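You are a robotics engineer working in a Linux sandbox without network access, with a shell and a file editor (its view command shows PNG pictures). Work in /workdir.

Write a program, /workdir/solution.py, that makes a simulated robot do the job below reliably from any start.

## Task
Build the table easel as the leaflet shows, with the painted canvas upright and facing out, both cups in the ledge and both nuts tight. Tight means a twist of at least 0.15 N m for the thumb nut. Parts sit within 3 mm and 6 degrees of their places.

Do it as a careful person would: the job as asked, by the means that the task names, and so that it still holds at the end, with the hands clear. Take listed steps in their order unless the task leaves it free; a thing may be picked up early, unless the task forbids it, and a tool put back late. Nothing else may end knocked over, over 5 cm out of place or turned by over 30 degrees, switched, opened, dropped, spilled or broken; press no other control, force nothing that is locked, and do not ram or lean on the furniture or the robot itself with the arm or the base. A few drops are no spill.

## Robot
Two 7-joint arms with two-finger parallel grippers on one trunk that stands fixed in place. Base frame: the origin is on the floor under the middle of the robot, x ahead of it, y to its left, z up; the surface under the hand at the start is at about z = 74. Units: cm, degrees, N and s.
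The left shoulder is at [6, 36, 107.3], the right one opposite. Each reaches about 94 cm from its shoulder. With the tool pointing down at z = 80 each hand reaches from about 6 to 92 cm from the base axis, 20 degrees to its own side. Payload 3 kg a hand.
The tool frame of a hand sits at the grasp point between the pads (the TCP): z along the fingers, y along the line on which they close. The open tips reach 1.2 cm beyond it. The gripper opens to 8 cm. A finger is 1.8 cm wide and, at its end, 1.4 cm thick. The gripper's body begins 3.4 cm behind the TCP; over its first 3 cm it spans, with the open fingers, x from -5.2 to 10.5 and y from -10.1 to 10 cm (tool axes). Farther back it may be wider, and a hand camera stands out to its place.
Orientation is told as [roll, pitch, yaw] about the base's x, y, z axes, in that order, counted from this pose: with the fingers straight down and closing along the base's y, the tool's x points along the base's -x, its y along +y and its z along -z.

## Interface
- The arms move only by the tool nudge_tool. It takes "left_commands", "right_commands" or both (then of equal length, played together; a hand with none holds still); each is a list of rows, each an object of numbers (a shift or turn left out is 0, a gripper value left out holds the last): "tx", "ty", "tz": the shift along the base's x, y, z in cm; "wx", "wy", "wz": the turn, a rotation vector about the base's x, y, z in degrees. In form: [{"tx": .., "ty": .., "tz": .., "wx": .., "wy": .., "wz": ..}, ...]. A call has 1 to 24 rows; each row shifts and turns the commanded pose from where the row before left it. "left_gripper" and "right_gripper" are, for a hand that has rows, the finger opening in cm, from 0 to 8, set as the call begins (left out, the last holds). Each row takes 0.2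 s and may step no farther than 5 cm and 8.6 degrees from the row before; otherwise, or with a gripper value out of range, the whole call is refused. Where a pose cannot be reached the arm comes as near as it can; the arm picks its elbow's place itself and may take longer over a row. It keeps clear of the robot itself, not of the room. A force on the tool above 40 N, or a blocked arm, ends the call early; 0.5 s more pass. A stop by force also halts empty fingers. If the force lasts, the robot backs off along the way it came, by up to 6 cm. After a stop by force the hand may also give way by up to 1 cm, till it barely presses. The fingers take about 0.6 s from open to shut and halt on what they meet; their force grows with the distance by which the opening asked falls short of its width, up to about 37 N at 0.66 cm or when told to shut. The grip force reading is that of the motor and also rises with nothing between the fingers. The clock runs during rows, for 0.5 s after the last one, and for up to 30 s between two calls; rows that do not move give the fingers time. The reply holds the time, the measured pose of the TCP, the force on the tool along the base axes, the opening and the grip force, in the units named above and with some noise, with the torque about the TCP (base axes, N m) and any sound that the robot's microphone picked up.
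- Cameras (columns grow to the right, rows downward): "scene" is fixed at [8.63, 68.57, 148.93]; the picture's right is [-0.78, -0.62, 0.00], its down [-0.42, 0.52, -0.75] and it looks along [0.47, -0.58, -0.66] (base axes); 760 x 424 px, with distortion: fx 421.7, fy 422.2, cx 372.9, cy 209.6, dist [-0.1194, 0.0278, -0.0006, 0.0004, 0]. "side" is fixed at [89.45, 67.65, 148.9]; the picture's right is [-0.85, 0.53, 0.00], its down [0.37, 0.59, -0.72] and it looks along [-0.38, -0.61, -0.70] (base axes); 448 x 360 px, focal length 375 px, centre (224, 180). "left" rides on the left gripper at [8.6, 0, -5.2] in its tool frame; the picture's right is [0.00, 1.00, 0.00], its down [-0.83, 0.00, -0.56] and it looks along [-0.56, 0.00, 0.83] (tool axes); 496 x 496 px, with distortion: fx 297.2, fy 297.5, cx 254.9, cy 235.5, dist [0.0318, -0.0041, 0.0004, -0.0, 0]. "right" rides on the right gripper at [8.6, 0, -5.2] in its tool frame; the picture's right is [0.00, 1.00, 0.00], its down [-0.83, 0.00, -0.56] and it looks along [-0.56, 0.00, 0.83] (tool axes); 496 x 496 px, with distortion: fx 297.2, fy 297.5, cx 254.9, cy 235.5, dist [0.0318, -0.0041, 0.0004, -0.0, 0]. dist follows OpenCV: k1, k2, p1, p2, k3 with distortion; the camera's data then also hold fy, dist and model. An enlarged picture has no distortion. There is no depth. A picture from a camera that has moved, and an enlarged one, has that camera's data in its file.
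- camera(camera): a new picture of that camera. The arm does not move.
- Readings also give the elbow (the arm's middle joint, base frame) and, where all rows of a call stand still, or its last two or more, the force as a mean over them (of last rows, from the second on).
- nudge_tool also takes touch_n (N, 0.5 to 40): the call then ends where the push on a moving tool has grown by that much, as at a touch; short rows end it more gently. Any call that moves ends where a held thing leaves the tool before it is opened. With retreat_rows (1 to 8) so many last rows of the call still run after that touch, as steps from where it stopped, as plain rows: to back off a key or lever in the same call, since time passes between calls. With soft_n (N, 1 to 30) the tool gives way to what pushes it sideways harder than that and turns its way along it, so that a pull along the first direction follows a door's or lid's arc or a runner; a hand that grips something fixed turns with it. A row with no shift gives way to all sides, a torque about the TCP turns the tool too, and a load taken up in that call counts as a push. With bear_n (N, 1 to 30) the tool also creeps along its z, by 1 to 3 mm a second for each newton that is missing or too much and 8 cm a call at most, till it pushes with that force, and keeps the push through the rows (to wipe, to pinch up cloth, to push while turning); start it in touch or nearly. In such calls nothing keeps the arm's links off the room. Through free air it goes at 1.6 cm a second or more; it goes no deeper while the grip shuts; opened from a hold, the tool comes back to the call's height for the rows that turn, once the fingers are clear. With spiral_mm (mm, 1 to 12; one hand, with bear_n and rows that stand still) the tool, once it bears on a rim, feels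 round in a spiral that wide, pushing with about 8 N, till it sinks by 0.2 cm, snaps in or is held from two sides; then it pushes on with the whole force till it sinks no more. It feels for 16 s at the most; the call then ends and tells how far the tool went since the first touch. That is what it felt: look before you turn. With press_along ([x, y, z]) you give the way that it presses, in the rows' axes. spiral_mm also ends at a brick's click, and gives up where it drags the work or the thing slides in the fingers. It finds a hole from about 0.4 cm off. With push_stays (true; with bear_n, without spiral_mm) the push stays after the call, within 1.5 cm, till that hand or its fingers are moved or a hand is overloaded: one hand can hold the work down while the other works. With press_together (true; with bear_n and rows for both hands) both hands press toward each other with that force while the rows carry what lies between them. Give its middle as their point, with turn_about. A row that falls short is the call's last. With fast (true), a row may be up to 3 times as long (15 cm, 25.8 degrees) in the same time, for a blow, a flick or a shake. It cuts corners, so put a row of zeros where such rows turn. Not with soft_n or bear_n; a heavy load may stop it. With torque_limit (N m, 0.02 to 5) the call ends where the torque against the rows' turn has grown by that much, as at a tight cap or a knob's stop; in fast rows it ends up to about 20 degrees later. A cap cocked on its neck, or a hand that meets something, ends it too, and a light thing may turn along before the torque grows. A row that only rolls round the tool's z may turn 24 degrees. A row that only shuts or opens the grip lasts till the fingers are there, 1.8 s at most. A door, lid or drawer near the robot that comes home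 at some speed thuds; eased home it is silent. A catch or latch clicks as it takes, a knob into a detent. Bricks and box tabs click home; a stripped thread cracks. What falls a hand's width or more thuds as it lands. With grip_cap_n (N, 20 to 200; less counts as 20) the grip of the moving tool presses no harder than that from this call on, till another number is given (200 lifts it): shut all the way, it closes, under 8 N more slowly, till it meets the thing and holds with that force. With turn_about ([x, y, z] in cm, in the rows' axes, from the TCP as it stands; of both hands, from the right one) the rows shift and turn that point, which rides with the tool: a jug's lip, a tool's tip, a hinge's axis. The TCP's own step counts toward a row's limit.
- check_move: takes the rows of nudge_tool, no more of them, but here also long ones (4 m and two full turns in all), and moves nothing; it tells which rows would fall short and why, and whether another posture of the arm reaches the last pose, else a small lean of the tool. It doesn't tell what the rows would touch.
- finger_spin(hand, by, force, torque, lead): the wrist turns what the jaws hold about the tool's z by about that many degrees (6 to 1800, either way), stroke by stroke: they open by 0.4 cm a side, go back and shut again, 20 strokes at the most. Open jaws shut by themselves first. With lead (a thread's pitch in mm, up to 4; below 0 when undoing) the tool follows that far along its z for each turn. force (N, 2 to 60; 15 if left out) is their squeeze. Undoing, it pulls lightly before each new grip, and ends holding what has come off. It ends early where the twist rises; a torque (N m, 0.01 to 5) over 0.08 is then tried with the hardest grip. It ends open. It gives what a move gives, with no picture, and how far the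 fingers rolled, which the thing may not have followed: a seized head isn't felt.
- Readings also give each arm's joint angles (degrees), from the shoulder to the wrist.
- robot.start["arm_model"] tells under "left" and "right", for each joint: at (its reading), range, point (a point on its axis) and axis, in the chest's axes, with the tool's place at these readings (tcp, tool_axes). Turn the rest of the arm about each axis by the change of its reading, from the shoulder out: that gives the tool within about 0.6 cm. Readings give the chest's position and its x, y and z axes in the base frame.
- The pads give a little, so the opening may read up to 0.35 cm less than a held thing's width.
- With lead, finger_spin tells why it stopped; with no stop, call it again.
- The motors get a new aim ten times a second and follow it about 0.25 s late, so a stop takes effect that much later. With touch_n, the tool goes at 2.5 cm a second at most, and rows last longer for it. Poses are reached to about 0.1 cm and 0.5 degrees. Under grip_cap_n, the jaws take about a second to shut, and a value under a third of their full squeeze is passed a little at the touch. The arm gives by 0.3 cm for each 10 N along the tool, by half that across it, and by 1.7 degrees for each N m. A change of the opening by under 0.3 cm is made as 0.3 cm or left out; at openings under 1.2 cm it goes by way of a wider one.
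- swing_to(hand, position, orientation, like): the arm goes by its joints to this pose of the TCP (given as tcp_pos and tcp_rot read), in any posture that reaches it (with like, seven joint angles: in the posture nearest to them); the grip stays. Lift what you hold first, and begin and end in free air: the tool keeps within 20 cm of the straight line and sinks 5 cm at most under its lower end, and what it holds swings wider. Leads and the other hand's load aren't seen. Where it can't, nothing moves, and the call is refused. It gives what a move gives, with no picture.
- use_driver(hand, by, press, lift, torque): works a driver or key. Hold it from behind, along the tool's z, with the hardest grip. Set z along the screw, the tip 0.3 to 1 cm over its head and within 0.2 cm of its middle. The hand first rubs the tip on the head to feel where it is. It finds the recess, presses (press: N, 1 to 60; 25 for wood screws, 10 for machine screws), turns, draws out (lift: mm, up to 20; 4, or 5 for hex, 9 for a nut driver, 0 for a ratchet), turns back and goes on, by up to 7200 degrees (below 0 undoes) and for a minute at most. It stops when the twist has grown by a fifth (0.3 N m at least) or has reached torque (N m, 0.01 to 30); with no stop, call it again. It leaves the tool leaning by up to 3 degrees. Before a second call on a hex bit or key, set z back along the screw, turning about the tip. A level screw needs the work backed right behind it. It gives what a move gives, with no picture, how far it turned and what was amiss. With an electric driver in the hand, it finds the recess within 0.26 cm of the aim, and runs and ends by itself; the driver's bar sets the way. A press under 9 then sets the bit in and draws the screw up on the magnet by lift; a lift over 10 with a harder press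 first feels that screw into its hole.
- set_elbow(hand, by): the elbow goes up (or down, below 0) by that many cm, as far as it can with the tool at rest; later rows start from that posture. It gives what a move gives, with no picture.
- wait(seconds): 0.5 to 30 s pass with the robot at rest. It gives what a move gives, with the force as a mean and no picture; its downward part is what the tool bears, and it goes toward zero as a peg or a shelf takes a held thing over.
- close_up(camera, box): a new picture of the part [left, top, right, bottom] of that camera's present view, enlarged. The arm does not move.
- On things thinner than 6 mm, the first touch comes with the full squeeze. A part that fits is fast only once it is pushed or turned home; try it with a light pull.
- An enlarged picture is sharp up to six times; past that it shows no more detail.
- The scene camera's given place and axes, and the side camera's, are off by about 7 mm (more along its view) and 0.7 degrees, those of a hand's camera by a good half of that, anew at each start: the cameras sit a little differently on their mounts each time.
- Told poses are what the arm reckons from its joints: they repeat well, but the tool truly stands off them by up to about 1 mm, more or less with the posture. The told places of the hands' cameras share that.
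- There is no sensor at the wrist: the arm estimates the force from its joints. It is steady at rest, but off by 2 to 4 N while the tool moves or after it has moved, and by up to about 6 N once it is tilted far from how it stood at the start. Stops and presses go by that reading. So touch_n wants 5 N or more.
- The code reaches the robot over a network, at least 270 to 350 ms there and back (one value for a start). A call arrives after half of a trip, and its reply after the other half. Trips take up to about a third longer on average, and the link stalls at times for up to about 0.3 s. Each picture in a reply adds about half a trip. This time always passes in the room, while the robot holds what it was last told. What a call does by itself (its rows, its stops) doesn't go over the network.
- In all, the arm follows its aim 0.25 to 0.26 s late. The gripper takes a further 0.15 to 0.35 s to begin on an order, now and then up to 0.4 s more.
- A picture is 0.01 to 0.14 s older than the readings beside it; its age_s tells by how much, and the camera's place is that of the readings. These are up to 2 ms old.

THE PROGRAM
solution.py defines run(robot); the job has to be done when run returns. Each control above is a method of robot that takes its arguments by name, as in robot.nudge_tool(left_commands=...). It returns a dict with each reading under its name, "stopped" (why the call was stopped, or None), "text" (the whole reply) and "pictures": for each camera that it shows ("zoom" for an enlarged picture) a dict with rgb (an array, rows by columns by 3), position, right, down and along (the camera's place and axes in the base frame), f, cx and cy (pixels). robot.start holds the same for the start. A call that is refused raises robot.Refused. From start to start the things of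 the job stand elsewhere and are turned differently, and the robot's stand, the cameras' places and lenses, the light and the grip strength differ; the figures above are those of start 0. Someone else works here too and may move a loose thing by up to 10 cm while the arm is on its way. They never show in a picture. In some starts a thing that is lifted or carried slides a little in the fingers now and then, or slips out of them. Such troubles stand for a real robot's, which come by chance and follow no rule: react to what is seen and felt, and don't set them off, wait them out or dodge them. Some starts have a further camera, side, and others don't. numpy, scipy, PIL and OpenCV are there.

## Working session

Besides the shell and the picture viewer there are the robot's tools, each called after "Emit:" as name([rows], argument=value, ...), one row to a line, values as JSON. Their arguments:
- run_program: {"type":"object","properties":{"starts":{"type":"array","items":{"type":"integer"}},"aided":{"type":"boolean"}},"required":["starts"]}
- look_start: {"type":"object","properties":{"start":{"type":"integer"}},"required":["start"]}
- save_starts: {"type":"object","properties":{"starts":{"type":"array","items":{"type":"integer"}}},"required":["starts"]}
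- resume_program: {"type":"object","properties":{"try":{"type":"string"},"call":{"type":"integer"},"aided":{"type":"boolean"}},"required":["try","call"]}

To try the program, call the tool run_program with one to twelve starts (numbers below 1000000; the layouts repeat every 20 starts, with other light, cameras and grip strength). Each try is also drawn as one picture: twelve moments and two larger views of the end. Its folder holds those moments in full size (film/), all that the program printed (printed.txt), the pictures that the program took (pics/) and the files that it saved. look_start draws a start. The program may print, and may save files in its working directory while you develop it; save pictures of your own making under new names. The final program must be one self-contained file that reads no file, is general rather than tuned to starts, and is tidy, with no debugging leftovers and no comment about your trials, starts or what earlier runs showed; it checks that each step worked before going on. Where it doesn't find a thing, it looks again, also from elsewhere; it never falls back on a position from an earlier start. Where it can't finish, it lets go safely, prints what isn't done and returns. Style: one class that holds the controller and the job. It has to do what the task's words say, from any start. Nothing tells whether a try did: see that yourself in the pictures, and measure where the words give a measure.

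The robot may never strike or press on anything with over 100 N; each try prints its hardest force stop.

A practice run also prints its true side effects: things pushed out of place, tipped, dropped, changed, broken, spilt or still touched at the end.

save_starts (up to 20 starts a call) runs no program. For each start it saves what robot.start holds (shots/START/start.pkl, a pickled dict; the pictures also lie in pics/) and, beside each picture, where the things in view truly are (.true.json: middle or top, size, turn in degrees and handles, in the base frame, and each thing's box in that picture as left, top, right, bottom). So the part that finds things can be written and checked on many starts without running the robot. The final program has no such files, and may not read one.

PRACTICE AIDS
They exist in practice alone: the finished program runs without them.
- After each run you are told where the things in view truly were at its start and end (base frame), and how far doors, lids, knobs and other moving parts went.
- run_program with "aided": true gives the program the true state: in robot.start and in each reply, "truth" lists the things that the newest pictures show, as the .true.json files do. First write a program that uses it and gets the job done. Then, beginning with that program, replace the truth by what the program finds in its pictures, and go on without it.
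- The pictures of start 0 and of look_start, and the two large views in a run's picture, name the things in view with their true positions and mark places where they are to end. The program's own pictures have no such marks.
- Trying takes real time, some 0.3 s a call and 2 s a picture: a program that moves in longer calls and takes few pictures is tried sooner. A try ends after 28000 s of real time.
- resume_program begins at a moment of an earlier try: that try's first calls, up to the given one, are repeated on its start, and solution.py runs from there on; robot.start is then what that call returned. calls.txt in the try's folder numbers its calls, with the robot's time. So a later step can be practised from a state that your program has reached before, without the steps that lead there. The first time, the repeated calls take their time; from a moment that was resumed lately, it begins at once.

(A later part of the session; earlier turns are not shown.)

```bash
cd /workdir && cat src/a_model.py
```

```text
"""Builds the table easel with two arms, guided by the hand cameras and by touch.

Lengths are in cm, angles in degrees, forces in N. A pose is a 4 x 4 matrix. The easel's axes
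are x across, y to the back and z up, and each part has these axes once it is in its place.
"""
import contextlib
import itertools
from types import SimpleNamespace as Record

import cv2
import numpy as np
from scipy import ndimage
from scipy.spatial import ConvexHull
from scipy.spatial.transform import Rotation

X, Y, Z = np.eye(3)
HANDS = ("left", "right")
OTHER = {"left": "right", "right": "left"}
SIDE = {"left": 1, "right": -1}
TOOL_DOWN = np.diag([-1.0, 1.0, -1.0, 1.0])
EIGHTHS = range(-135, 181, 45)
TABLE_TOP = 74.0
TABLE_COLOUR = np.array([105, 119, 100])
BOARD_THICKNESS = 0.9
BACK_OFF = 8.0
NUT_TORQUE = 0.23
CELL = 0.35
GRID_SIZE = (260, 420)
CELLS = np.dstack([*np.indices(GRID_SIZE), np.zeros(GRID_SIZE)]) * CELL + (12, -62, 0)
ROUND_EASEL = np.s_[-18:18:0.4, -16:16:0.4, 0:28:0.4]
ROUND_BOARD = np.s_[-48:48:0.5, -24:20:0.5, 0:6:0.5]
SURVEY_SPOTS = {"left": [(42, 46, 121), (62, 38, 121), (42, 14, 121)],
                "right": [(42, -20, 121), (62, -26, 121), (57, -3, 120)]}
SURVEY_SHIFTS = [(0, 0, 0), (5, 6, 0), (-6, -7, 0), (0, 0, 0), (9, -4, 0), (-4, 8, 0)]


# ---------------------------------------------------------------- poses

def pose(shift=(0, 0, 0), turn=(0, 0, 0)):
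    """The pose with this origin and this rotation vector."""
    matrix = np.eye(4)
    matrix[:3, :3] = cv2.Rodrigues(np.radians(np.array(turn, float)))[0]
    matrix[:3, 3] = shift
    return matrix


def inverse(frame):
    return np.linalg.inv(frame)


def apply(frame, points):
    """Points of a frame, in the axes in which that frame is given."""
    return np.asarray(points, float) @ frame[:3, :3].T + frame[:3, 3]


def length(vector):
    return np.linalg.norm(vector, axis=-1)


def unit(vector):
    vector = np.asarray(vector, float)
    return vector / np.maximum(length(vector), 1e-9)[..., None]


def shifted(frame, shift):
    return pose(shift) @ frame


def placed_at(frame, origin):
    return shifted(frame, origin - frame[:3, 3])


def difference(start, end):
    """The shift and the rotation vector that lead from one pose to another."""
    turn = Rotation.from_matrix(end[:3, :3] @ start[:3, :3].T).as_rotvec(degrees=True)
    return end[:3, 3] - start[:3, 3], turn


def between(start, end, share):
    """The pose that lies this share of the way from one pose to another."""
    shift, turn = difference(start, end)
    return placed_at(pose(turn=turn * share) @ start, start[:3, 3] + shift * share)


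def swing(start, end):
    """The smallest rotation vector that turns one direction into another."""
    axis = np.cross(start, end)
    return unit(axis) * np.degrees(np.arctan2(length(axis), np.dot(start, end)))


def frame_of(origin, z_axis, x_towards):
    """The pose with this origin and z axis whose x axis comes nearest to a direction."""
    z_axis = unit(z_axis)
    y_axis = unit(np.cross(z_axis, x_towards))
    matrix = np.eye(4)
    matrix[:3] = np.column_stack([np.cross(y_axis, z_axis), y_axis, z_axis, origin])
    return matrix


def heading(frame):
    return np.degrees(np.arctan2(frame[1, 0], frame[0, 0]))


# ---------------------------------------------------------------- shapes

def solid(corners):
    """A convex body: its corners, its planes and its edges with their two face normals."""
    corners = np.unique(np.round(corners, 5), axis=0)
    hull = ConvexHull(corners)
    edges = []
    for face, neighbours in enumerate(hull.neighbors):
        for k, other in enumerate(neighbours):
            normals = hull.equations[[face, other], :3]
            if other > face and normals[0] @ normals[1] < 0.9999:
                edges.append((*corners[np.delete(hull.simplices[face], k)], *normals))
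    return Record(corners=corners, planes=np.unique(hull.equations.round(4), axis=0),
                  edges=edges, faces=corners[hull.simplices])


def rectangle(x, y, width, depth):
    return np.array([x, y]) + np.array([[-1, -1], [1, -1], [1, 1], [-1, 1]]) * [width, depth] / 2


def circle(x, y, radius, sides=24):
    angles = np.arange(sides) * 2 * np.pi / sides
    return np.column_stack([x + radius * np.cos(angles), y + radius * np.sin(angles)])


def prism(outline, bottom, top, bevels=(0, 0), frame=np.eye(4)):
    """A solid over an outline, with its lower and upper end bevelled."""
    middle, half = outline.mean(0), np.ptp(outline, axis=0) / 2
    levels = [(bottom, bevels[0]), (bottom + bevels[0], 0), (top - bevels[1], 0), (top, bevels[1])]
    return solid(apply(frame, [[*(middle + (point - middle) * (1 - inset / half)), z]
                               for z, inset in levels for point in outline]))


def rim(outline, z, facing=1):
    """The edges round a hole in a level face."""
    points = np.column_stack([outline, np.full(len(outline), z)])
    return [(a, b, facing * Z, facing * Z) for a, b in zip(points, np.roll(points, 1, axis=0))]


def depth_in(planes, points):
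    """How far points lie outside a convex body; below zero inside."""
    return (points @ planes[:, :3].T + planes[:, 3]).max(axis=1)


def distance_to(planes, points):
    """How far points lie from a convex body, also where an edge or a corner is nearest."""
    nearest = points
    for _ in range(3):
        depths = nearest @ planes[:, :3].T + planes[:, 3]
        nearest = nearest - planes[depths.argmax(1), :3] * depths.max(1).clip(0)[:, None]
    return length(nearest - points)


def surface_points(solids, spacing=0.7):
    """Points spread evenly over the faces of these solids, and their corners."""
    points = []
    for a, b, c in np.concatenate([body.faces for body in solids]):
        steps = int(max(length(b - a), length(c - a), length(c - b)) / spacing) + 1
        u, v = np.mgrid[:steps + 1, :steps + 1].reshape(2, -1) / steps
        points.append((a + np.outer(u, b - a) + np.outer(v, c - a))[u + v <= 1.001])
    points = np.concatenate(points)
    keep = np.unique(np.round(points / spacing), axis=0, return_index=True)[1]
    return np.concatenate([points[keep]] + [body.corners for body in solids])


def look_alikes(model):
    """The turns that leave a part's bulk where it is, but not its holes and tenons."""
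    corners, found = model.solids[0].corners, [np.eye(4)]
    middle, size = (corners.min(0) + corners.max(0)) / 2, np.ptp(corners, axis=0)
    for rotation in Rotation.create_group("O").as_rotvec(degrees=True):
        turn = pose(middle, rotation) @ pose(-middle)
        if np.allclose(np.abs(turn[:3, :3]) @ size, size, atol=0.35) and not any(
                np.allclose(other @ pose(turn=angle * Z), turn, atol=0.01)
                for other in found for angle in model.turns):
            found.append(turn)
    return found


def shape(solids, rims=(), plain=(), colour=None, peeks=((6, 0), (2, 0)), **more):
    """A part's model: points on the edges that a camera can find, and its bulk.

    Plain solids add to the bulk but give no edges.
    """
    bodies = list(solids) + list(plain)
    edges = [(body, edge) for body in solids for edge in body.edges] + [(None, e) for e in rims]
    rows = []
    for number, (owner, (a, b, first, second)) in enumerate(edges):
        count = int(np.ceil(length(b - a) / min(0.6, 0.2 + 0.03 * length(b - a))))
        points = a + np.outer((np.arange(count) + 0.5) / count, b - a)
        for body in bodies:
            if owner is not None and body is not owner:
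                points = points[depth_in(body.planes, points) > 0.07]
        rows += [[*p, *unit(b - a), *first, *second, number] for p in points]
    rows = np.array(rows)
    corners = np.concatenate([body.corners for body in bodies])
    normals = rows[:, 6:12].reshape(-1, 2, 3)
    bend = (normals[:, 0] * normals[:, 1]).sum(1)
    return Record(solids=bodies, points=rows[:, :3], along=rows[:, 3:6], normals=normals,
                  edge=rows[:, 12].astype(int), sharp=(bend < 0.8) | (bend > 0.9999),
                  corners=corners, middle=(corners.min(0) + corners.max(0)) / 2,
                  size=length(np.ptp(corners, axis=0)), span=min(6, corners[:, 0].max()),
                  colour=colour, peeks=peeks, **more)


def joined(parts):
    """One model of several wooden parts, each given as its model and its pose."""
    def turned(name):
        return np.concatenate([getattr(model, name) @ frame[:3, :3].T for model, frame in parts])

    return Record(
        solids=[solid(apply(frame, body.corners))
                for model, frame in parts for body in model.solids],
        points=np.concatenate([apply(frame, model.points) for model, frame in parts]),
        edge=np.concatenate([model.edge + 1000 * n for n, (model, _) in enumerate(parts)]),
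        sharp=np.concatenate([model.sharp for model, _ in parts]),
        along=turned("along"), normals=turned("normals"), middle=parts[0][0].middle, colour="warm")


def gripper_solids(opening):
    """The hand in its tool frame; the first two solids are the finger tips."""
    solids = [prism(rectangle(0, s * (opening / 2 + 0.7), 1.8, 1.4), -0.95, 1.2) for s in (-1, 1)]
    for s in (-1, 1):
        solids.append(solid([[x, s * (opening / 2 + y), z] for x in (-0.95, 0.95) for y, z in
                             [(0.7, -0.9), (1.4, -0.9), (2.6, -2.4), (2.6, -3.4), (1.2, -3.4)]]))
    return solids + HAND_BODY


HAND_BODY = [
    prism(rectangle(0, 0, 3.9, 20.6), -11.2, -3.4),
    prism(rectangle(-4.05, 0, 2.4, 3.4), -8.2, -4.45),
    prism(rectangle(0, 0.7, 4.6, 19.6), -15.3, -11.2),
    prism(circle(0, 0, 4.7, 10), -25.0, -11.0),
    prism(rectangle(0, 0, 1.1, 1.1), 0, 5.8, frame=pose((2.8, 0, -9.7), (0, 69, 0))),
    prism(rectangle(0, 0, 2.8, 2.9), -1.2, 1.2, frame=pose((9.0, 0, -6.75), (0, -34, 0))),
]


def grasp(point, approach, camera_side, tilt, width, dislike=0):
    """A hold on a part: the tool's pose in the part's frame, and the width between the pads.

    A tilt above zero raises the camera away from the part, one below zero lowers it.
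    """
    frame = frame_of(point, approach, camera_side) @ pose(turn=(0, tilt, 0))
    return Record(frame=frame, across=frame[:3, 1], width=width, play=1.6, dislike=dislike)


def upset_holds(width, aside):
    """Holds beside the middle of a batten that lies upside down or on one of its edges."""
    edge = width / 2 - 0.6
    return ([grasp((aside * s, 0, 0.25), Z, -s * X, tilt, width)
             for s in (-1, 1) for tilt in (30, 42)]
            + [grasp((aside * s, edge * up, 0.9), -up * Y, side * s * X, -tilt * side, 1.8)
               for s in (-1, 1) for up in (-1, 1) for side, tilt in ((-1, 25), (-1, 0), (1, 0))])


def part_shapes():
    """The parts as the leaflet names them.

    rests: the part's axes that can point up when it lies loose; turns: turns about z that
    leave it the same; grasps: holds that can put it in its place; lifts: further holds that
    only get it off the table; lead: how far it goes in; peeks: how far back and to the front
    of its seat the hand holds it to see past it.
    """
    both = (-1, 1)
    quarters = [pose(turn=(0, 0, angle))[:3, :3] for angle in (0, 90, 180, 270)]
    twelfths = [pose(turn=(0, 0, angle))[:3, :3] for angle in range(0, 360, 30)]
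    holes = [(0, 1.28, 1.28), (-3.1, 0.88, 2.68), (3.1, 0.88, 2.68), (-7.7, 1.08, 1.08)]
    brace_side = np.array([[-2.2, 0], [2.1, 0], [2.1, 4], [-0.4, 4], [-2.2, 1]])
    return {
        "base": shape(
            [prism(rectangle(6 * s, 0, 3, 19), 0, 2.6) for s in both],
            [e for s in both for y, w, d in holes for e in rim(rectangle(6 * s, y, w, d), 2.6)],
            [prism(rectangle(0, 0, 9, 3.2), 0, 2.2), prism(rectangle(0, 7.8, 9, 2.4), 0, 2.2)],
            "warm", count=1, rests=[Z], turns=[0], lead=0, lifts=[],
            grasps=[grasp((0, 0, 1.5), -Z, s * X, 0, 3.2) for s in both]
            + [grasp((6 * r, y, 1.5), -Z, s * Y, 0, 3, 0.2) for r in both for s in both
               for y in (-3, 3.4)]),
        "stretcher": shape(
            [prism(rectangle(0, 0, 15, 1.8), 0, 1.6, (0.05, 0.05))]
            + [prism(rectangle(6 * s, 0, 1, 1), -1, 0, (0.12, 0)) for s in both],
            colour="warm", count=1, rests=[Y, Z, -Z], turns=[0, 180], lead=1.0,
            peeks=((5, 4), (1.5, 3.2)),
            grasps=[grasp((0, 0, 1.2), -Z, s * X, 0, 1.8) for s in both],
            lifts=[grasp((3.8 * s, 0.75 * up, 0.8), -up * Y, -s * X, tilt, 1.6)
                   for tilt in (35, 25) for s in both for up in both]
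            + [grasp((x, 0.75 * up, 0.8), -up * Y, s * X, 0, 1.6)
               for x in (-3, 0, 3) for s in both for up in both]
            + [grasp((3.8 * s, 0, 0.05), Z, -s * X, 25, 1.8) for s in both]),
        "upright": shape(
            [prism(rectangle(0, 0, 1.8, 1.8), 0, 19.8, (0.05, 0.2)),
             prism(rectangle(0, 0, 1.2, 1.2), -1.6, 0, (0.14, 0))],
            plain=[prism(circle(0, 0, 0.12, 4), 19.8, 22.6)],
            colour="warm", count=2, rests=[Y], turns=[0, 90, 180, 270], lead=1.6,
            lifts=[grasp((0, 0.75, z), -Y, s * Z, tilt, 1.8, abs(z - 10) / 10 + abs(tilt) / 60)
                   for z in (5, 10, 15) for s in both for tilt in (0, 28, -20)],
            grasps=[grasp(q @ (0, 0.75, 8), q @ -Y, -Z, tilt, 1.8)
                    for tilt in (30, 20) for q in quarters]),
        "brace": shape(
            [solid([[0.7 * s, y, z] for s in both for y, z in brace_side]),
             prism(rectangle(0, 0, 0.8, 2.6), -1, 0, (0.12, 0))],
            colour="warm", count=4, rests=[X, -X, -Y, -Z], turns=[0], lead=1.0,
            grasps=[grasp((0, -0.25, 2.8), -Z, -Y, -34, 1.4)],
            lifts=[grasp((0.8 * s, -0.05, 0.6), -s * X, side * Z, tilt, 4.3)
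                   for side, tilt in ((-1, -12), (-1, -3), (1, 0)) for s in both]
            + [grasp((0.8 * s, 0.45, 1.5), -s * X, r * Y, 0, 5, 0.5) for s in both for r in both]
            + [grasp((0, 0, 1.6), Y, Z, 0, 1.4), grasp((0, 0.8, 0.8), Z, Y, 0, 1.4)]),
        "ledge": shape(
            [prism(rectangle(0, 0, 27, 5.6), 0, 1.8)],
            rim(rectangle(0, -1.15, 15.2, 1.7), 1.8)
            + [e for s in both for e in rim(circle(11 * s, 0, 1.6), 1.8)
               + rim(rectangle(6 * s, 1, 1.92, 1.92), 1.8)
               + rim(rectangle(6 * s, 1, 1.92, 1.92), 0, -1)],
            colour="warm", count=1, rests=[Z, -Z, Y, -Y], turns=[0], lead=18.5,
            lifts=[grasp((x, 0, 1.5), -Z, s * X, tilt, 5.6, abs(x) / 5 + abs(tilt) / 100)
                   for x in (-6, -3, 0, 3, 6) for s in both for tilt in (0, 20, -20)]
            + upset_holds(5.6, 3),
            peeks=((2.5, 7), (0.5, 4.5)),
            grasps=[grasp((9.2 * s, 0, 1.6), -Z, -s * X, 52, 5.6) for s in both]),
        "canvas": shape(
            [prism(rectangle(0, 0, 15, 1.6), 0, 15)],
            colour="white", count=1, rests=[Z], turns=[0], lead=0.6, lifts=[],
            peeks=((6, 3.6), (2, 1.8)),
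            grasps=[grasp((1.5 * s, 0, 13.9), -Z, s * X, 0, 1.6) for s in both]),
        "rail": shape(
            [prism(rectangle(0, 0, 17, 5), 0, 1.8)],
            [e for s in both for z, facing in ((1.8, 1), (0, -1))
             for e in rim(circle(6 * s, 1.2, 0.42, 16), z, facing)]
            + rim(rectangle(0, -0.97, 15.44, 1.9), 0, -1),
            colour="warm", count=1, rests=[Z, -Z, Y, -Y], turns=[0], lead=3.0,
            peeks=((4, 10.5), (1, 6.5)), lifts=upset_holds(5, 5),
            grasps=[grasp((x, 0, 1.5), -Z, s * X, 0, 5, abs(x) / 5)
                    for x in (-4, -2, 0, 2, 4) for s in both]),
        "nut": shape(
            [prism(circle(0, 0, 1.23), 0, 1.2, (0.08, 0.08))], rim(circle(0, 0, 0.335, 12), 1.2),
            colour="warm", count=2, rests=[Z], turns=range(0, 360, 30), lead=1.2,
            lifts=[grasp(offset * q @ X + 1.65 * Z, -Z, q @ X, tilt, 2.45, 0.8)
                   for tilt, offset in ((22, 0.3), (44, -0.2), (-22, -0.3)) for q in twelfths]
            + [grasp(0.6 * (q @ X + Z), -q @ X, q @ Y, 0, 1.2) for q in quarters],
            grasps=[grasp((0, 0, 1.45), -Z, q @ X, 0, 2.45) for q in twelfths]),
        "cup": shape(
            [prism(circle(0, 0, 1.5), 0, 3.4, (0.1, 0))], rim(circle(0, 0, 1.4), 3.4),
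            count=2, rests=[Z, X, -Z], turns=range(0, 360, 30), lead=1.0,
            lifts=[grasp((1.7 + 0.7 * s) * Z, -s * Z, q @ X, 0, 3) for q in twelfths for s in both]
            + [grasp(0.15 * q @ X + 0.8 * Z, Z, q @ X, -42, 3, 0.5) for q in twelfths]
            + [grasp(1.7 * Z, -X, s * Z, 0, 3) for s in both]
            + [grasp(0.8 * X + 1.7 * Z, -X, s * Y, 0, 3.4, 1) for s in both],
            grasps=[grasp(offset * q @ X + 2.8 * Z, -Z, q @ X, tilt, 3, dislike)
                    for tilt, offset, dislike in ((-30, 0, 0), (-48, 0.15, 1.5))
                    for q in twelfths]),
    }


SHAPES = part_shapes()
WOODEN_KINDS = ("ledge", "rail", "upright", "stretcher", "brace", "nut")
SMALL_KINDS = (*WOODEN_KINDS, "cup")
KINDS = ("canvas", "base", *SMALL_KINDS)
HANDED_OVER = ("stretcher", "upright", "brace", "ledge", "rail")
SHAPES["board"] = shape([prism(rectangle(0, 0, 82, 30), 0, BOARD_THICKNESS)], turns=[0, 180])
SHAPES["leaflet"] = shape([solid([[x, y, z] for x in (-21, 21) for y, z in
                                  [(0, 0), (13, 26.5), (19.3, 0)]])], turns=[0])
SHAPES["holder"] = shape([prism(rectangle(0, 0, 7, 3), 0, 1)])
SHAPES["stud"] = shape([prism(circle(0, 0, 0.3, 16), 21.4, 22.6, (0, 0.12))], colour="warm")
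SHAPES["stud"].sharp[:] = False
HALF_TURN = pose(turn=180 * Z)
CUP_FLIP = pose(3.4 * Z, 180 * X)
WORK_SPACE = prism(rectangle(0, 0, 31, 25), -2, 10)
FOOTPRINT = prism(rectangle(0, 0, 14.6, 18.6), -2, 30)

# The leaflet's steps, each with its part's pose on the base.
STEPS = (
    [("stretcher", pose((0, -7.7, 2.6)))]
    + [("upright", pose((x, 0, 2.6))) for x in (6, -6)]
    + [("brace", pose((x, 0, 2.6), (0, 0, yaw)) @ pose((0, -3.1, 0)))
       for yaw in (0, 180) for x in (6, -6)]
    + [("ledge", pose((0, -1, 6.6))), ("canvas", pose((0, -2.15, 7.8))),
       ("rail", pose((0, -1.2, 22.2)))]
    + [("nut", pose((x, 0, 24.0))) for x in (6, -6)]
    + [("cup", pose((x, -1, 7.4))) for x in (11, -11)])
```

```bash
cd /workdir && cat src/f_handle.py
```

```text
    # ------------------------------------------------------------ looking closely

    def viewpoint(self, hand, point, distance, yaw, pitch):
        """The tool's pose that has the point in the clear part of the camera's view."""
        tool = pose(turn=yaw * Z) @ pose(turn=pitch * Y) @ TOOL_DOWN
        return shifted(tool, point - apply(tool @ self.mount[hand], distance * unit([0, -0.14, 1])))

    def look_at(self, hand, points, distance, yaw=0, pitch=18, without=None):
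        """A picture of these points from the reachable viewpoint that is nearest the one asked."""
        bodies, middle = self.obstacles([self.held(hand)], [OTHER[hand]]), points.mean(0)
        screens = [body for body in bodies if body.owner is not without
                   and body.corners[:, 2].max() > points[:, 2].max() + 2]
        options = []
        for turn, lower in itertools.product(range(-180, 180, 30), (0, 16, 32, -16)):
            tool = self.viewpoint(hand, middle, distance, yaw + turn, pitch - lower)
            covered = self.hidden(points, (tool @ self.mount[hand])[:3, 3], screens, 0).mean()
            options.append((abs(turn) / 60 + abs(lower) / 20 + 8 * covered, tool))
        for _, tool in sorted(options, key=lambda option: option[0]):
            if (self.clearance(apply(tool, self.hand_points(8)), bodies) > 2
                    and self.strain(hand, [tool], bodies) < 1.2):
                self.travel(hand, tool, grip=None if self.held(hand) else 8)
                return self.snap(hand, points, 2)
        raise RuntimeError(f"the {hand} hand has no viewpoint")

    def corners_of(self, thing):
        return apply(self.where(thing), thing.shape.corners)

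    def nearest_hand(self, point):
        return min(HANDS, key=lambda hand: length((point - self.arms[hand]["point"][0])[:2]))

    def best_fit(self, thing, views, slack, axes=np.eye(4)):
        """The fit next to the known place or, if that is poor, a better one from farther off."""
        result = self.fit(thing, views, slack, axes, search=False)
        for enough, widening, gain in ((0.93, 1, 1), (0.75, 4, 1.15)):
            if result.supports[-1] < enough:
                wider = self.fit(thing, views, np.multiply(slack, widening), axes)
                result = wider if wider.found > gain * result.found else result
        return result

    def locate(self, thing, views, slack, axes=np.eye(4), needed=0.4):
        """Corrects the thing's place from pictures, the last of which has to show it there."""
        result = self.best_fit(thing, views, slack, axes)
        if result.supports[-1] < needed * (0.7 if thing.kind == "cup" else 1):
            if thing.carrier is None and thing is not self.base:
                self.forget(thing)
            raise RuntimeError(f"the {thing.kind} is not where it was expected")
        thing.place = result.place

    def check_way_round(self, thing, views):
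        """Makes sure that a part doesn't lie another way round, which looks alike from afar."""
        fits = [self.fit(new_thing(thing.kind, thing.place @ turn, thing.carrier, parts=[thing]),
                         views, [0.2, 0.2, 0.3, 1, 1, 1]) for turn in look_alikes(thing.shape)]
        best = max(fits, key=self.merit)
        known = self.fit(thing, views, [0.05] * 6, search=False)
        if best.support > 0.55 and self.merit(best) > 1.1 * max(map(self.merit, (known, fits[0]))):
            thing.place = best.place
            raise RuntimeError(f"the {thing.kind} lies another way round")

    def find_front(self, canvas):
        """Looks at one face of the canvas, and takes the painted one for its front."""
        hand = self.nearest_hand(canvas.place[:3, 3])
        self.park(OTHER[hand])
        for yaw in (0, 60, -60):
            view = self.look_at(hand, self.corners_of(canvas), 32, yaw, -15, canvas)
            self.locate(canvas, [view], [0.3, 0.3, 0.1, 1, 1, 2])
            eye = self.camera(view)[:3, 3]
            slant = unit(eye - canvas.place[:3, 3]) @ canvas.place[:3, 1]
            facing = canvas.place if slant < 0 else canvas.place @ HALF_TURN
            face = apply(facing, [(x, -0.8, z) for x in range(-5, 6) for z in range(2, 13)])
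            tints = self.look_up(view, view.greenness, face[None])[0]
            hidden = self.hidden(face, eye, self.blockers(view, [canvas]), 0.5)
            tints = tints[np.isfinite(tints) & ~hidden]
            if abs(slant) > 0.3 and len(tints) > 0.6 * len(face):
                canvas.place = facing if tints.std() > 0.03 else facing @ HALF_TURN
                return
        raise RuntimeError("the canvas's faces are not in view")

    def find_easel(self, views, slack, without=None):
        """Corrects the base's place from it and the ledge and rail on it; tells if they showed."""
        parts = [thing for thing in self.things if thing.kind in ("ledge", "rail")
                 and thing.carrier == "base" and thing is not without]
        model = joined([(self.base.shape, np.eye(4)), *((p.shape, p.place) for p in parts)])
        origin = self.base.place[:3, 3]
        surface = self.surface_under(origin)
        height = np.clip(origin[2], surface - 0.2, surface + 0.2)
        level = pose([*origin[:2], height], heading(self.base.place) * Z)
        result = self.best_fit(new_thing("easel", level, None, model, (self.base, *parts)), views,
                               [slack, slack, 0.1, 0.1, 0.1, 4 * slack])
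        showed = result.supports[-1] > 0.4 and result.found > 20
        if showed:
            self.base.place = result.place
        return showed

    def calibrate(self, hand):
        """Measures how the camera sits on the hand, from views of one part from all sides."""
        self.park(OTHER[hand])
        thing = min(self.loose("base") + self.loose("rail"), key=lambda t: (
            length((t.place[:3, 3] - self.arms[hand]["point"][0])[:2]) - 1.5 * t.shape.size))
        views = [self.look_at(hand, self.corners_of(thing), distance, -SIDE[hand] * yaw, pitch)
                 for distance, yaw, pitch in
                 [(30, -60, 10), (38, 0, 30), (26, 0, -5), (30, 90, 18), (28, 170, 10)]]
        for slack in (0.5, 0.2):
            result = self.fit(thing, views, [slack] * 3 + [2] * 3, calibrate=True)
            if min(result.supports) < 0.45:
                raise RuntimeError(f"the views of the {thing.kind} disagree")
            thing.place = result.place
            self.mount_error[hand] = self.mount_error[hand] @ result.remount
        self.calibrated.add(hand)

    # ------------------------------------------------------------ taking and letting go

    def set_grip(self, hand, opening):
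        self.follow(hand, [], grip=opening, rest=6)

    def reach_for(self, hand, thing, hold):
        """Brings the open fingers round a thing, looking at it on the way."""
        views = []
        for back, slack in ((BACK_OFF, 0.5), (3.5, 0.2)):
            goal = self.where(thing) @ hold.frame @ pose(-back * Z)
            if views:
                self.move(hand, goal)
            else:
                self.travel(hand, goal, grip=hold.width + hold.play)
            views.append(self.snap(hand, self.corners_of(thing), 1.5))
            if thing.carrier in HANDS:
                self.locate(thing, views, [slack / 2] * 3 + [1] * 3, thing.place @ hold.frame)
            else:
                self.locate(thing, views, [slack, slack, 0.15, 1, 1, 8 * slack])
            if thing.kind in HANDED_OVER:
                self.check_way_round(thing, views)
        goal = self.where(thing) @ hold.frame
        self.move(hand, goal @ pose(-1.5 * Z), step=1)
        self.follow(hand, [goal], step=0.4, touch_n=8)
        if length(self.tool(hand)[:3, 3] - goal[:3, 3]) > 0.45:
            raise RuntimeError(f"the fingers met something on their way round the {thing.kind}")

    def take(self, hand, thing, hold):
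        """Closes a hand on a thing that lies in the room or is in the other hand."""
        self.holds_used.append((hand, hold.frame))
        self.reach_for(hand, thing, hold)
        self.set_grip(hand, 0)
        if not -0.55 < self.opening(hand) - hold.width < 0.3:
            self.set_grip(hand, hold.width + hold.play)
            raise RuntimeError(f"the fingers did not close on the {thing.kind}")
        giver = thing.carrier
        self.hand_to(hand, thing)
        self.centre_in_hand(thing, hold)
        if giver:
            self.let_go(giver)
            self.park(giver)
        else:
            self.move(hand, shifted(self.tool(hand), 4 * Z), step=1.5)
        self.check_hold(hand)

    @staticmethod
    def centre_in_hand(thing, hold):
        """The pads set the part square and midway between them."""
        across = thing.place[:3, :3] @ hold.across
        place = pose(turn=swing(across, np.sign(across[1]) * Y)) @ thing.place
        thing.place = shifted(place, -(place @ hold.frame)[1, 3] * Y)
        thing.width = hold.width

    def check_hold(self, hand):
        """Measures how the part sits in the fingers; it may have slid."""
        thing = self.held(hand)
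        if self.opening(hand) < thing.width - 0.6:
            raise RuntimeError(f"the {thing.kind} slipped out of the fingers")
        view = self.snap(hand, self.corners_of(thing))
        self.locate(thing, [view], [0.15, 0.06, 0.15, 0.4, 2, 0.4])

    def let_go(self, hand):
        """Opens the fingers a little and draws them back."""
        self.set_grip(hand, self.opening(hand) + 1.2)
        self.move(hand, self.tool(hand) @ pose(-BACK_OFF * Z), step=2)

    def move(self, hand, goal, step=2.5):
        """A short, straight move through free air."""
        stopped = self.follow(hand, [goal], step=step)
        if stopped:
            raise RuntimeError(f"the {hand} hand was stopped ({stopped})")

    def set_down(self, hand, place, gap=0):
        """Lowers the held thing till it touches or is a gap above this place, and lets it go."""
        thing = self.held(hand)
        goal = shifted(place, gap * Z) @ inverse(thing.place)
        self.travel(hand, shifted(goal, 0.8 * Z))
        self.follow(hand, [shifted(goal, -0.2 * Z)], step=0.15, touch_n=5)
        self.hand_to(None, thing)
        thing.place = placed_at(thing.place, [*thing.place[:2, 3], place[2, 3]])
        self.let_go(hand)

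    def lay_down(self, hand):
        """Gets rid of a held part at a free place on the board, in a stable pose if it can."""
        thing = self.held(hand)
        self.move(hand, shifted(self.tool(hand), 2 * Z))
        view = self.snap(hand, self.corners_of(thing))
        self.locate(thing, [view], [0.3, 0.06, 0.3, 0.4, 4, 0.4], needed=0)
        held_as, bodies = thing.place, self.obstacles([thing])
        rests = [(held_as @ pose(turn=turn * Z), up)
                 for turn in thing.shape.turns for up in thing.shape.rests]
        rests.sort(key=lambda rest: rest[0][2, :3] @ rest[1])
        rests = rests[:2] + [(held_as, self.where(thing)[2, :3])]
        for (thing.place, up), tight in itertools.product(rests, (False, True)):
            places = self.free_places(thing, self.where(thing)[:3, 3], (0, 90, -90, 180), up, tight)
            for place, gap in itertools.product(itertools.islice(places, 60), (0, 0.6, 1.2)):
                tool = shifted(place, gap * Z) @ inverse(thing.place)
                if self.effort(hand, tool, thing.width + 1.2, bodies) < 3:
                    return self.set_down(hand, place, gap)
        self.follow(hand, [shifted(self.tool(hand), -35 * Z)], step=0.5, touch_n=5)
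        self.forget(thing)
        return self.let_go(hand)

    def carry(self, way):
        """Moves a thing to another place on the board."""
        self.park(OTHER[way.hand])
        self.take(way.hand, way.thing, way.hold)
        way.thing.place = way.thing.place @ inverse(way.twin)
        self.travel(way.hand, shifted(way.place, 1.5 * Z) @ inverse(way.thing.place))
        self.check_hold(way.hand)
        self.set_down(way.hand, way.place)

    def salvage(self, thing):
        """Takes an awkwardly lying part by any hold and lays it down; tells if there was a hold."""
        way = self.odd_way(thing)
        if way:
            self.park(OTHER[way.hand])
            self.take(way.hand, thing, way.hold)
            self.lay_down(way.hand)
        return bool(way)

    # ------------------------------------------------------------ putting a part in its place

    def hover(self, thing, seat, gap):
        """The tool's pose that has the held part this far over the mouth of its seat."""
        return shifted(self.base.place @ seat, (thing.shape.lead + gap) * Z) @ inverse(thing.place)

    def guides(self, kind, seat):
        """What a part has to meet, where that isn't the base itself, and at which points."""
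        uprights = [thing for thing in self.things if thing.kind == "upright"]
        if kind == "nut":
            stud = new_thing("stud", pose((seat[0, 3], 0, 2.6)), "base", parts=uprights)
            return [(stud, seat[:3, 3])]
        if kind in ("ledge", "rail"):
            return [(thing, apply(thing.place, 20 * Z)) for thing in uprights]
        return [(thing, apply(seat, x * X)) for thing in self.things if thing.kind == "ledge"
                for x in {"canvas": (-7, 7), "cup": (0,)}.get(kind, ())]

    def find_seat(self, kind, seat, views, slack):
        """Finds the easel in the views, and corrects the seat for the play of the parts on it."""
        showed, found = self.find_easel(views, slack), []
        for guide, point in self.guides(kind, seat):
            lean = 0.4 * (guide.kind != "stud")
            result = self.fit(guide, views, [0.12, 0.12, 0.06, lean, lean, 2 * lean])
            if result.support > 0.35 and result.found > 8:
                found.append((point, apply(result.place @ inverse(guide.place), point)))
        if not showed and not found:
            raise RuntimeError("the easel is not where it was expected")
        if len(found) == 2:
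            seat = seat @ pose(turn=Z * swing(*np.diff(found, axis=0)[0]))
        return shifted(seat, np.diff(found, axis=1).mean(0)[0]) if found else seat

    def line_up(self, hand, seat):
        """Brings the held part over its seat, with both in the same pictures; returns the seat."""
        thing, views, found = self.held(hand), [], seat
        for (back, aside), slack in zip((*thing.shape.peeks, (0, 0)), (0.3, 0.1, 0.05)):
            goal = self.hover(thing, pose(-aside * Y) @ found, 0.6) @ pose(-back * Z)
            if views:
                self.move(hand, goal)
            else:
                self.travel(hand, goal)
            if back:
                self.check_hold(hand)
            if back and thing.kind in ("rail", "nut", "cup"):
                views += [self.snap(hand, apply(self.base.place, [point]), 2.5)
                          for _, point in self.guides(thing.kind, seat)]
            views.append(self.snap(hand))
            found = self.find_seat(thing.kind, seat, views, slack)
        self.settle(hand, self.hover(thing, found, 0.4))
        return found

    def shortfall(self, thing, seat):
        """How far a part is above its seat, at its higher end."""
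        place = inverse(self.base.place) @ self.where(thing)
        return place[2, 3] - seat[2, 3] + thing.shape.span * abs(place[2, 0])

    def lower(self, hand, seat, beyond, force):
        """Lowers the held part to its seat and this far beyond, or till it meets this force."""
        thing = self.held(hand)
        for gap in [*np.arange(self.shortfall(thing, seat) - 3, 0, -3), -beyond]:
            goal = self.hover(thing, seat, gap - thing.shape.lead)
            if self.follow(hand, [goal], step=0.3 if gap > 0 else 0.2, touch_n=force):
                return
            if gap != -beyond:
                self.check_hold(hand)

    def press(self, hand, force, rows, **options):
        """Bears down on the held part for the time of so many rows."""
        stopped = self.follow(hand, [], rest=rows, bear_n=force, press_along=[0, 0, -1], **options)
        if "passed its limit" in (stopped or ""):
            raise RuntimeError(f"something is in the way of the {self.held(hand).kind}")

    def push_home(self, hand, seat):
        """Puts the part into its seat; tells if it went in.

        Pressing on the ledge's ends would lever it up again. A rail that rides on a corner of
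        the canvas is raised and moved towards that corner.
        """
        thing = self.held(hand)
        for feel in (False, True, False):
            if thing.kind in ("ledge", "cup"):
                self.lower(hand, seat, -0.05, 6)
            else:
                self.lower(hand, seat, 0.2, 8)
                if feel and self.shortfall(thing, seat) > thing.shape.lead / 2 + 0.1:
                    self.press(hand, 12, 4, spiral_mm=4)
                self.press(hand, 15, 8)
            self.check_hold(hand)
            if self.shortfall(thing, seat) < (0.7 if thing.kind == "ledge" else 0.35):
                return True
            if thing.kind == "rail" and self.shortfall(thing, seat) < 1:
                seat = seat @ pose(0.13 * np.sign(self.where(thing)[2, 0]) * X)
                self.move(hand, self.hover(thing, seat, -2), step=0.5)
        return False

    def fetch(self, kind, seat):
        """Gets a part of this kind into a hand that can seat it; returns that hand and the seat."""
        for _ in range(4):
            if self.missing(kind):
                raise RuntimeError(f"a {kind} is missing")
            if kind == "canvas":
                self.find_front(self.loose(kind)[0])
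            things = self.loose_in(FOOTPRINT, self.base.place, [kind]) or self.loose(kind)
            known = {}
            way = self.direct_way(things, seat, known) or self.handover_way(things, seat, known)
            if way:
                break
            way = (self.staging_way(things, seat, known) or self.freeing_way(things)
                   or self.clearing_way(things))
            if way:
                self.carry(way)
            elif not any(self.salvage(thing) for thing in things):
                raise RuntimeError(f"no hand can take the {kind} where it lies")
        else:
            raise RuntimeError(f"there is no way to take the {kind}")
        self.park(OTHER[way.hand])
        self.take(way.hand, way.thing, way.hold)
        if not hasattr(way, "meeting"):
            return way.hand, way.seat
        self.travel(way.hand, way.meeting @ inverse(way.thing.place))
        self.check_hold(way.hand)
        self.take(OTHER[way.hand], way.thing, way.second_hold)
        return OTHER[way.hand], way.seat

    def start_nut(self, hand, seat):
        """Slips the nut over the stud's tip, down to where the thread takes it."""
        nut = self.held(hand)
        self.lower(hand, seat, -0.65, 6)
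        self.press(hand, 6, 4)
        if self.shortfall(nut, seat) > 0.9:
            self.press(hand, 8, 4, spiral_mm=3)
        self.check_hold(hand)
        return self.shortfall(nut, seat) < 0.9

    def spin(self, hand, degrees):
        """Turns the nut between the jaws; returns whether the twist reached the torque."""
        stopped = self.act("finger_spin", hand=hand, by=degrees, lead=1, force=20,
                           torque=NUT_TORQUE)
        return "torque" in (stopped or "")

    def tighten(self, nut):
        """Runs a started nut down till the twist reaches the torque, and tries it once more."""
        ways = self.ways_to_take(nut, nut.shape.grasps)
        if not ways:
            raise RuntimeError("no hand can reach the nut")
        hand, hold, stops = ways[0].hand, ways[0].hold, []
        self.park(OTHER[hand])
        self.reach_for(hand, nut, hold)
        for _ in range(10):
            stops.append(self.spin(hand, 900))
            view = self.snap(hand, self.corners_of(nut))
            self.locate(nut, [view], [0.15, 0.15, 0.2, 0.5, 0.5, 0.01])
            if sum(stops) == 2 or any(stops[:-2]):
                return self.let_go(hand)
            point = apply(self.where(nut), hold.frame[:3, 3])
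            self.settle(hand, frame_of(point, -Z, self.tool(hand)[:3, 0]))
        raise RuntimeError("the nut does not come tight")

    def mount_part(self, kind, seat):
        """Fetches a part, puts it in its seat and lets it go; returns the part."""
        hand, goal = self.fetch(kind, seat)
        thing = self.held(hand)
        for _ in range(3):
            found = self.line_up(hand, goal)
            if (self.start_nut if kind == "nut" else self.push_home)(hand, found):
                break
            self.move(hand, self.hover(thing, found, 2), step=1)
        else:
            raise RuntimeError(f"the {thing.kind} did not go in")
        self.hand_to("base", thing)
        thing.place, thing.seat = thing.place @ inverse(goal) @ seat, seat
        if kind == "nut":
            self.spin(hand, 360)
        self.let_go(hand)
        return thing

    def inspect(self, thing):
        """Checks that a part sits in its seat; one that doesn't counts as loose again."""
        hand = min(HANDS, key=lambda hand: length((self.tool(hand) - self.where(thing))[:3, 3]))
        views = [self.snap(hand)]
        for yaw in (0, 60, -60, None):
            thing.place = thing.seat
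            self.find_easel(views, 0.25, thing)
            self.locate(thing, views, [0.15, 0.15, 0.15, 1, 1, 1], needed=0)
            result = self.fit(thing, views, [0.05, 0.05, 0.05, 0.5, 0.5, 0.5], search=False)
            shift, turn = difference(thing.seat, thing.place)
            if (result.support > 0.45 and result.found > 10 and length(turn) < 6
                    and max(length(shift), self.shortfall(thing, thing.seat)) < 0.45):
                thing.place = thing.seat
                return
            if yaw is not None:
                self.park(OTHER[hand])
                views.append(self.look_at(hand, self.corners_of(thing), 28, yaw, 0, thing))
        self.hand_to(None, thing)
        thing.seat = None
        raise RuntimeError(f"the {thing.kind} is not in its seat")
```

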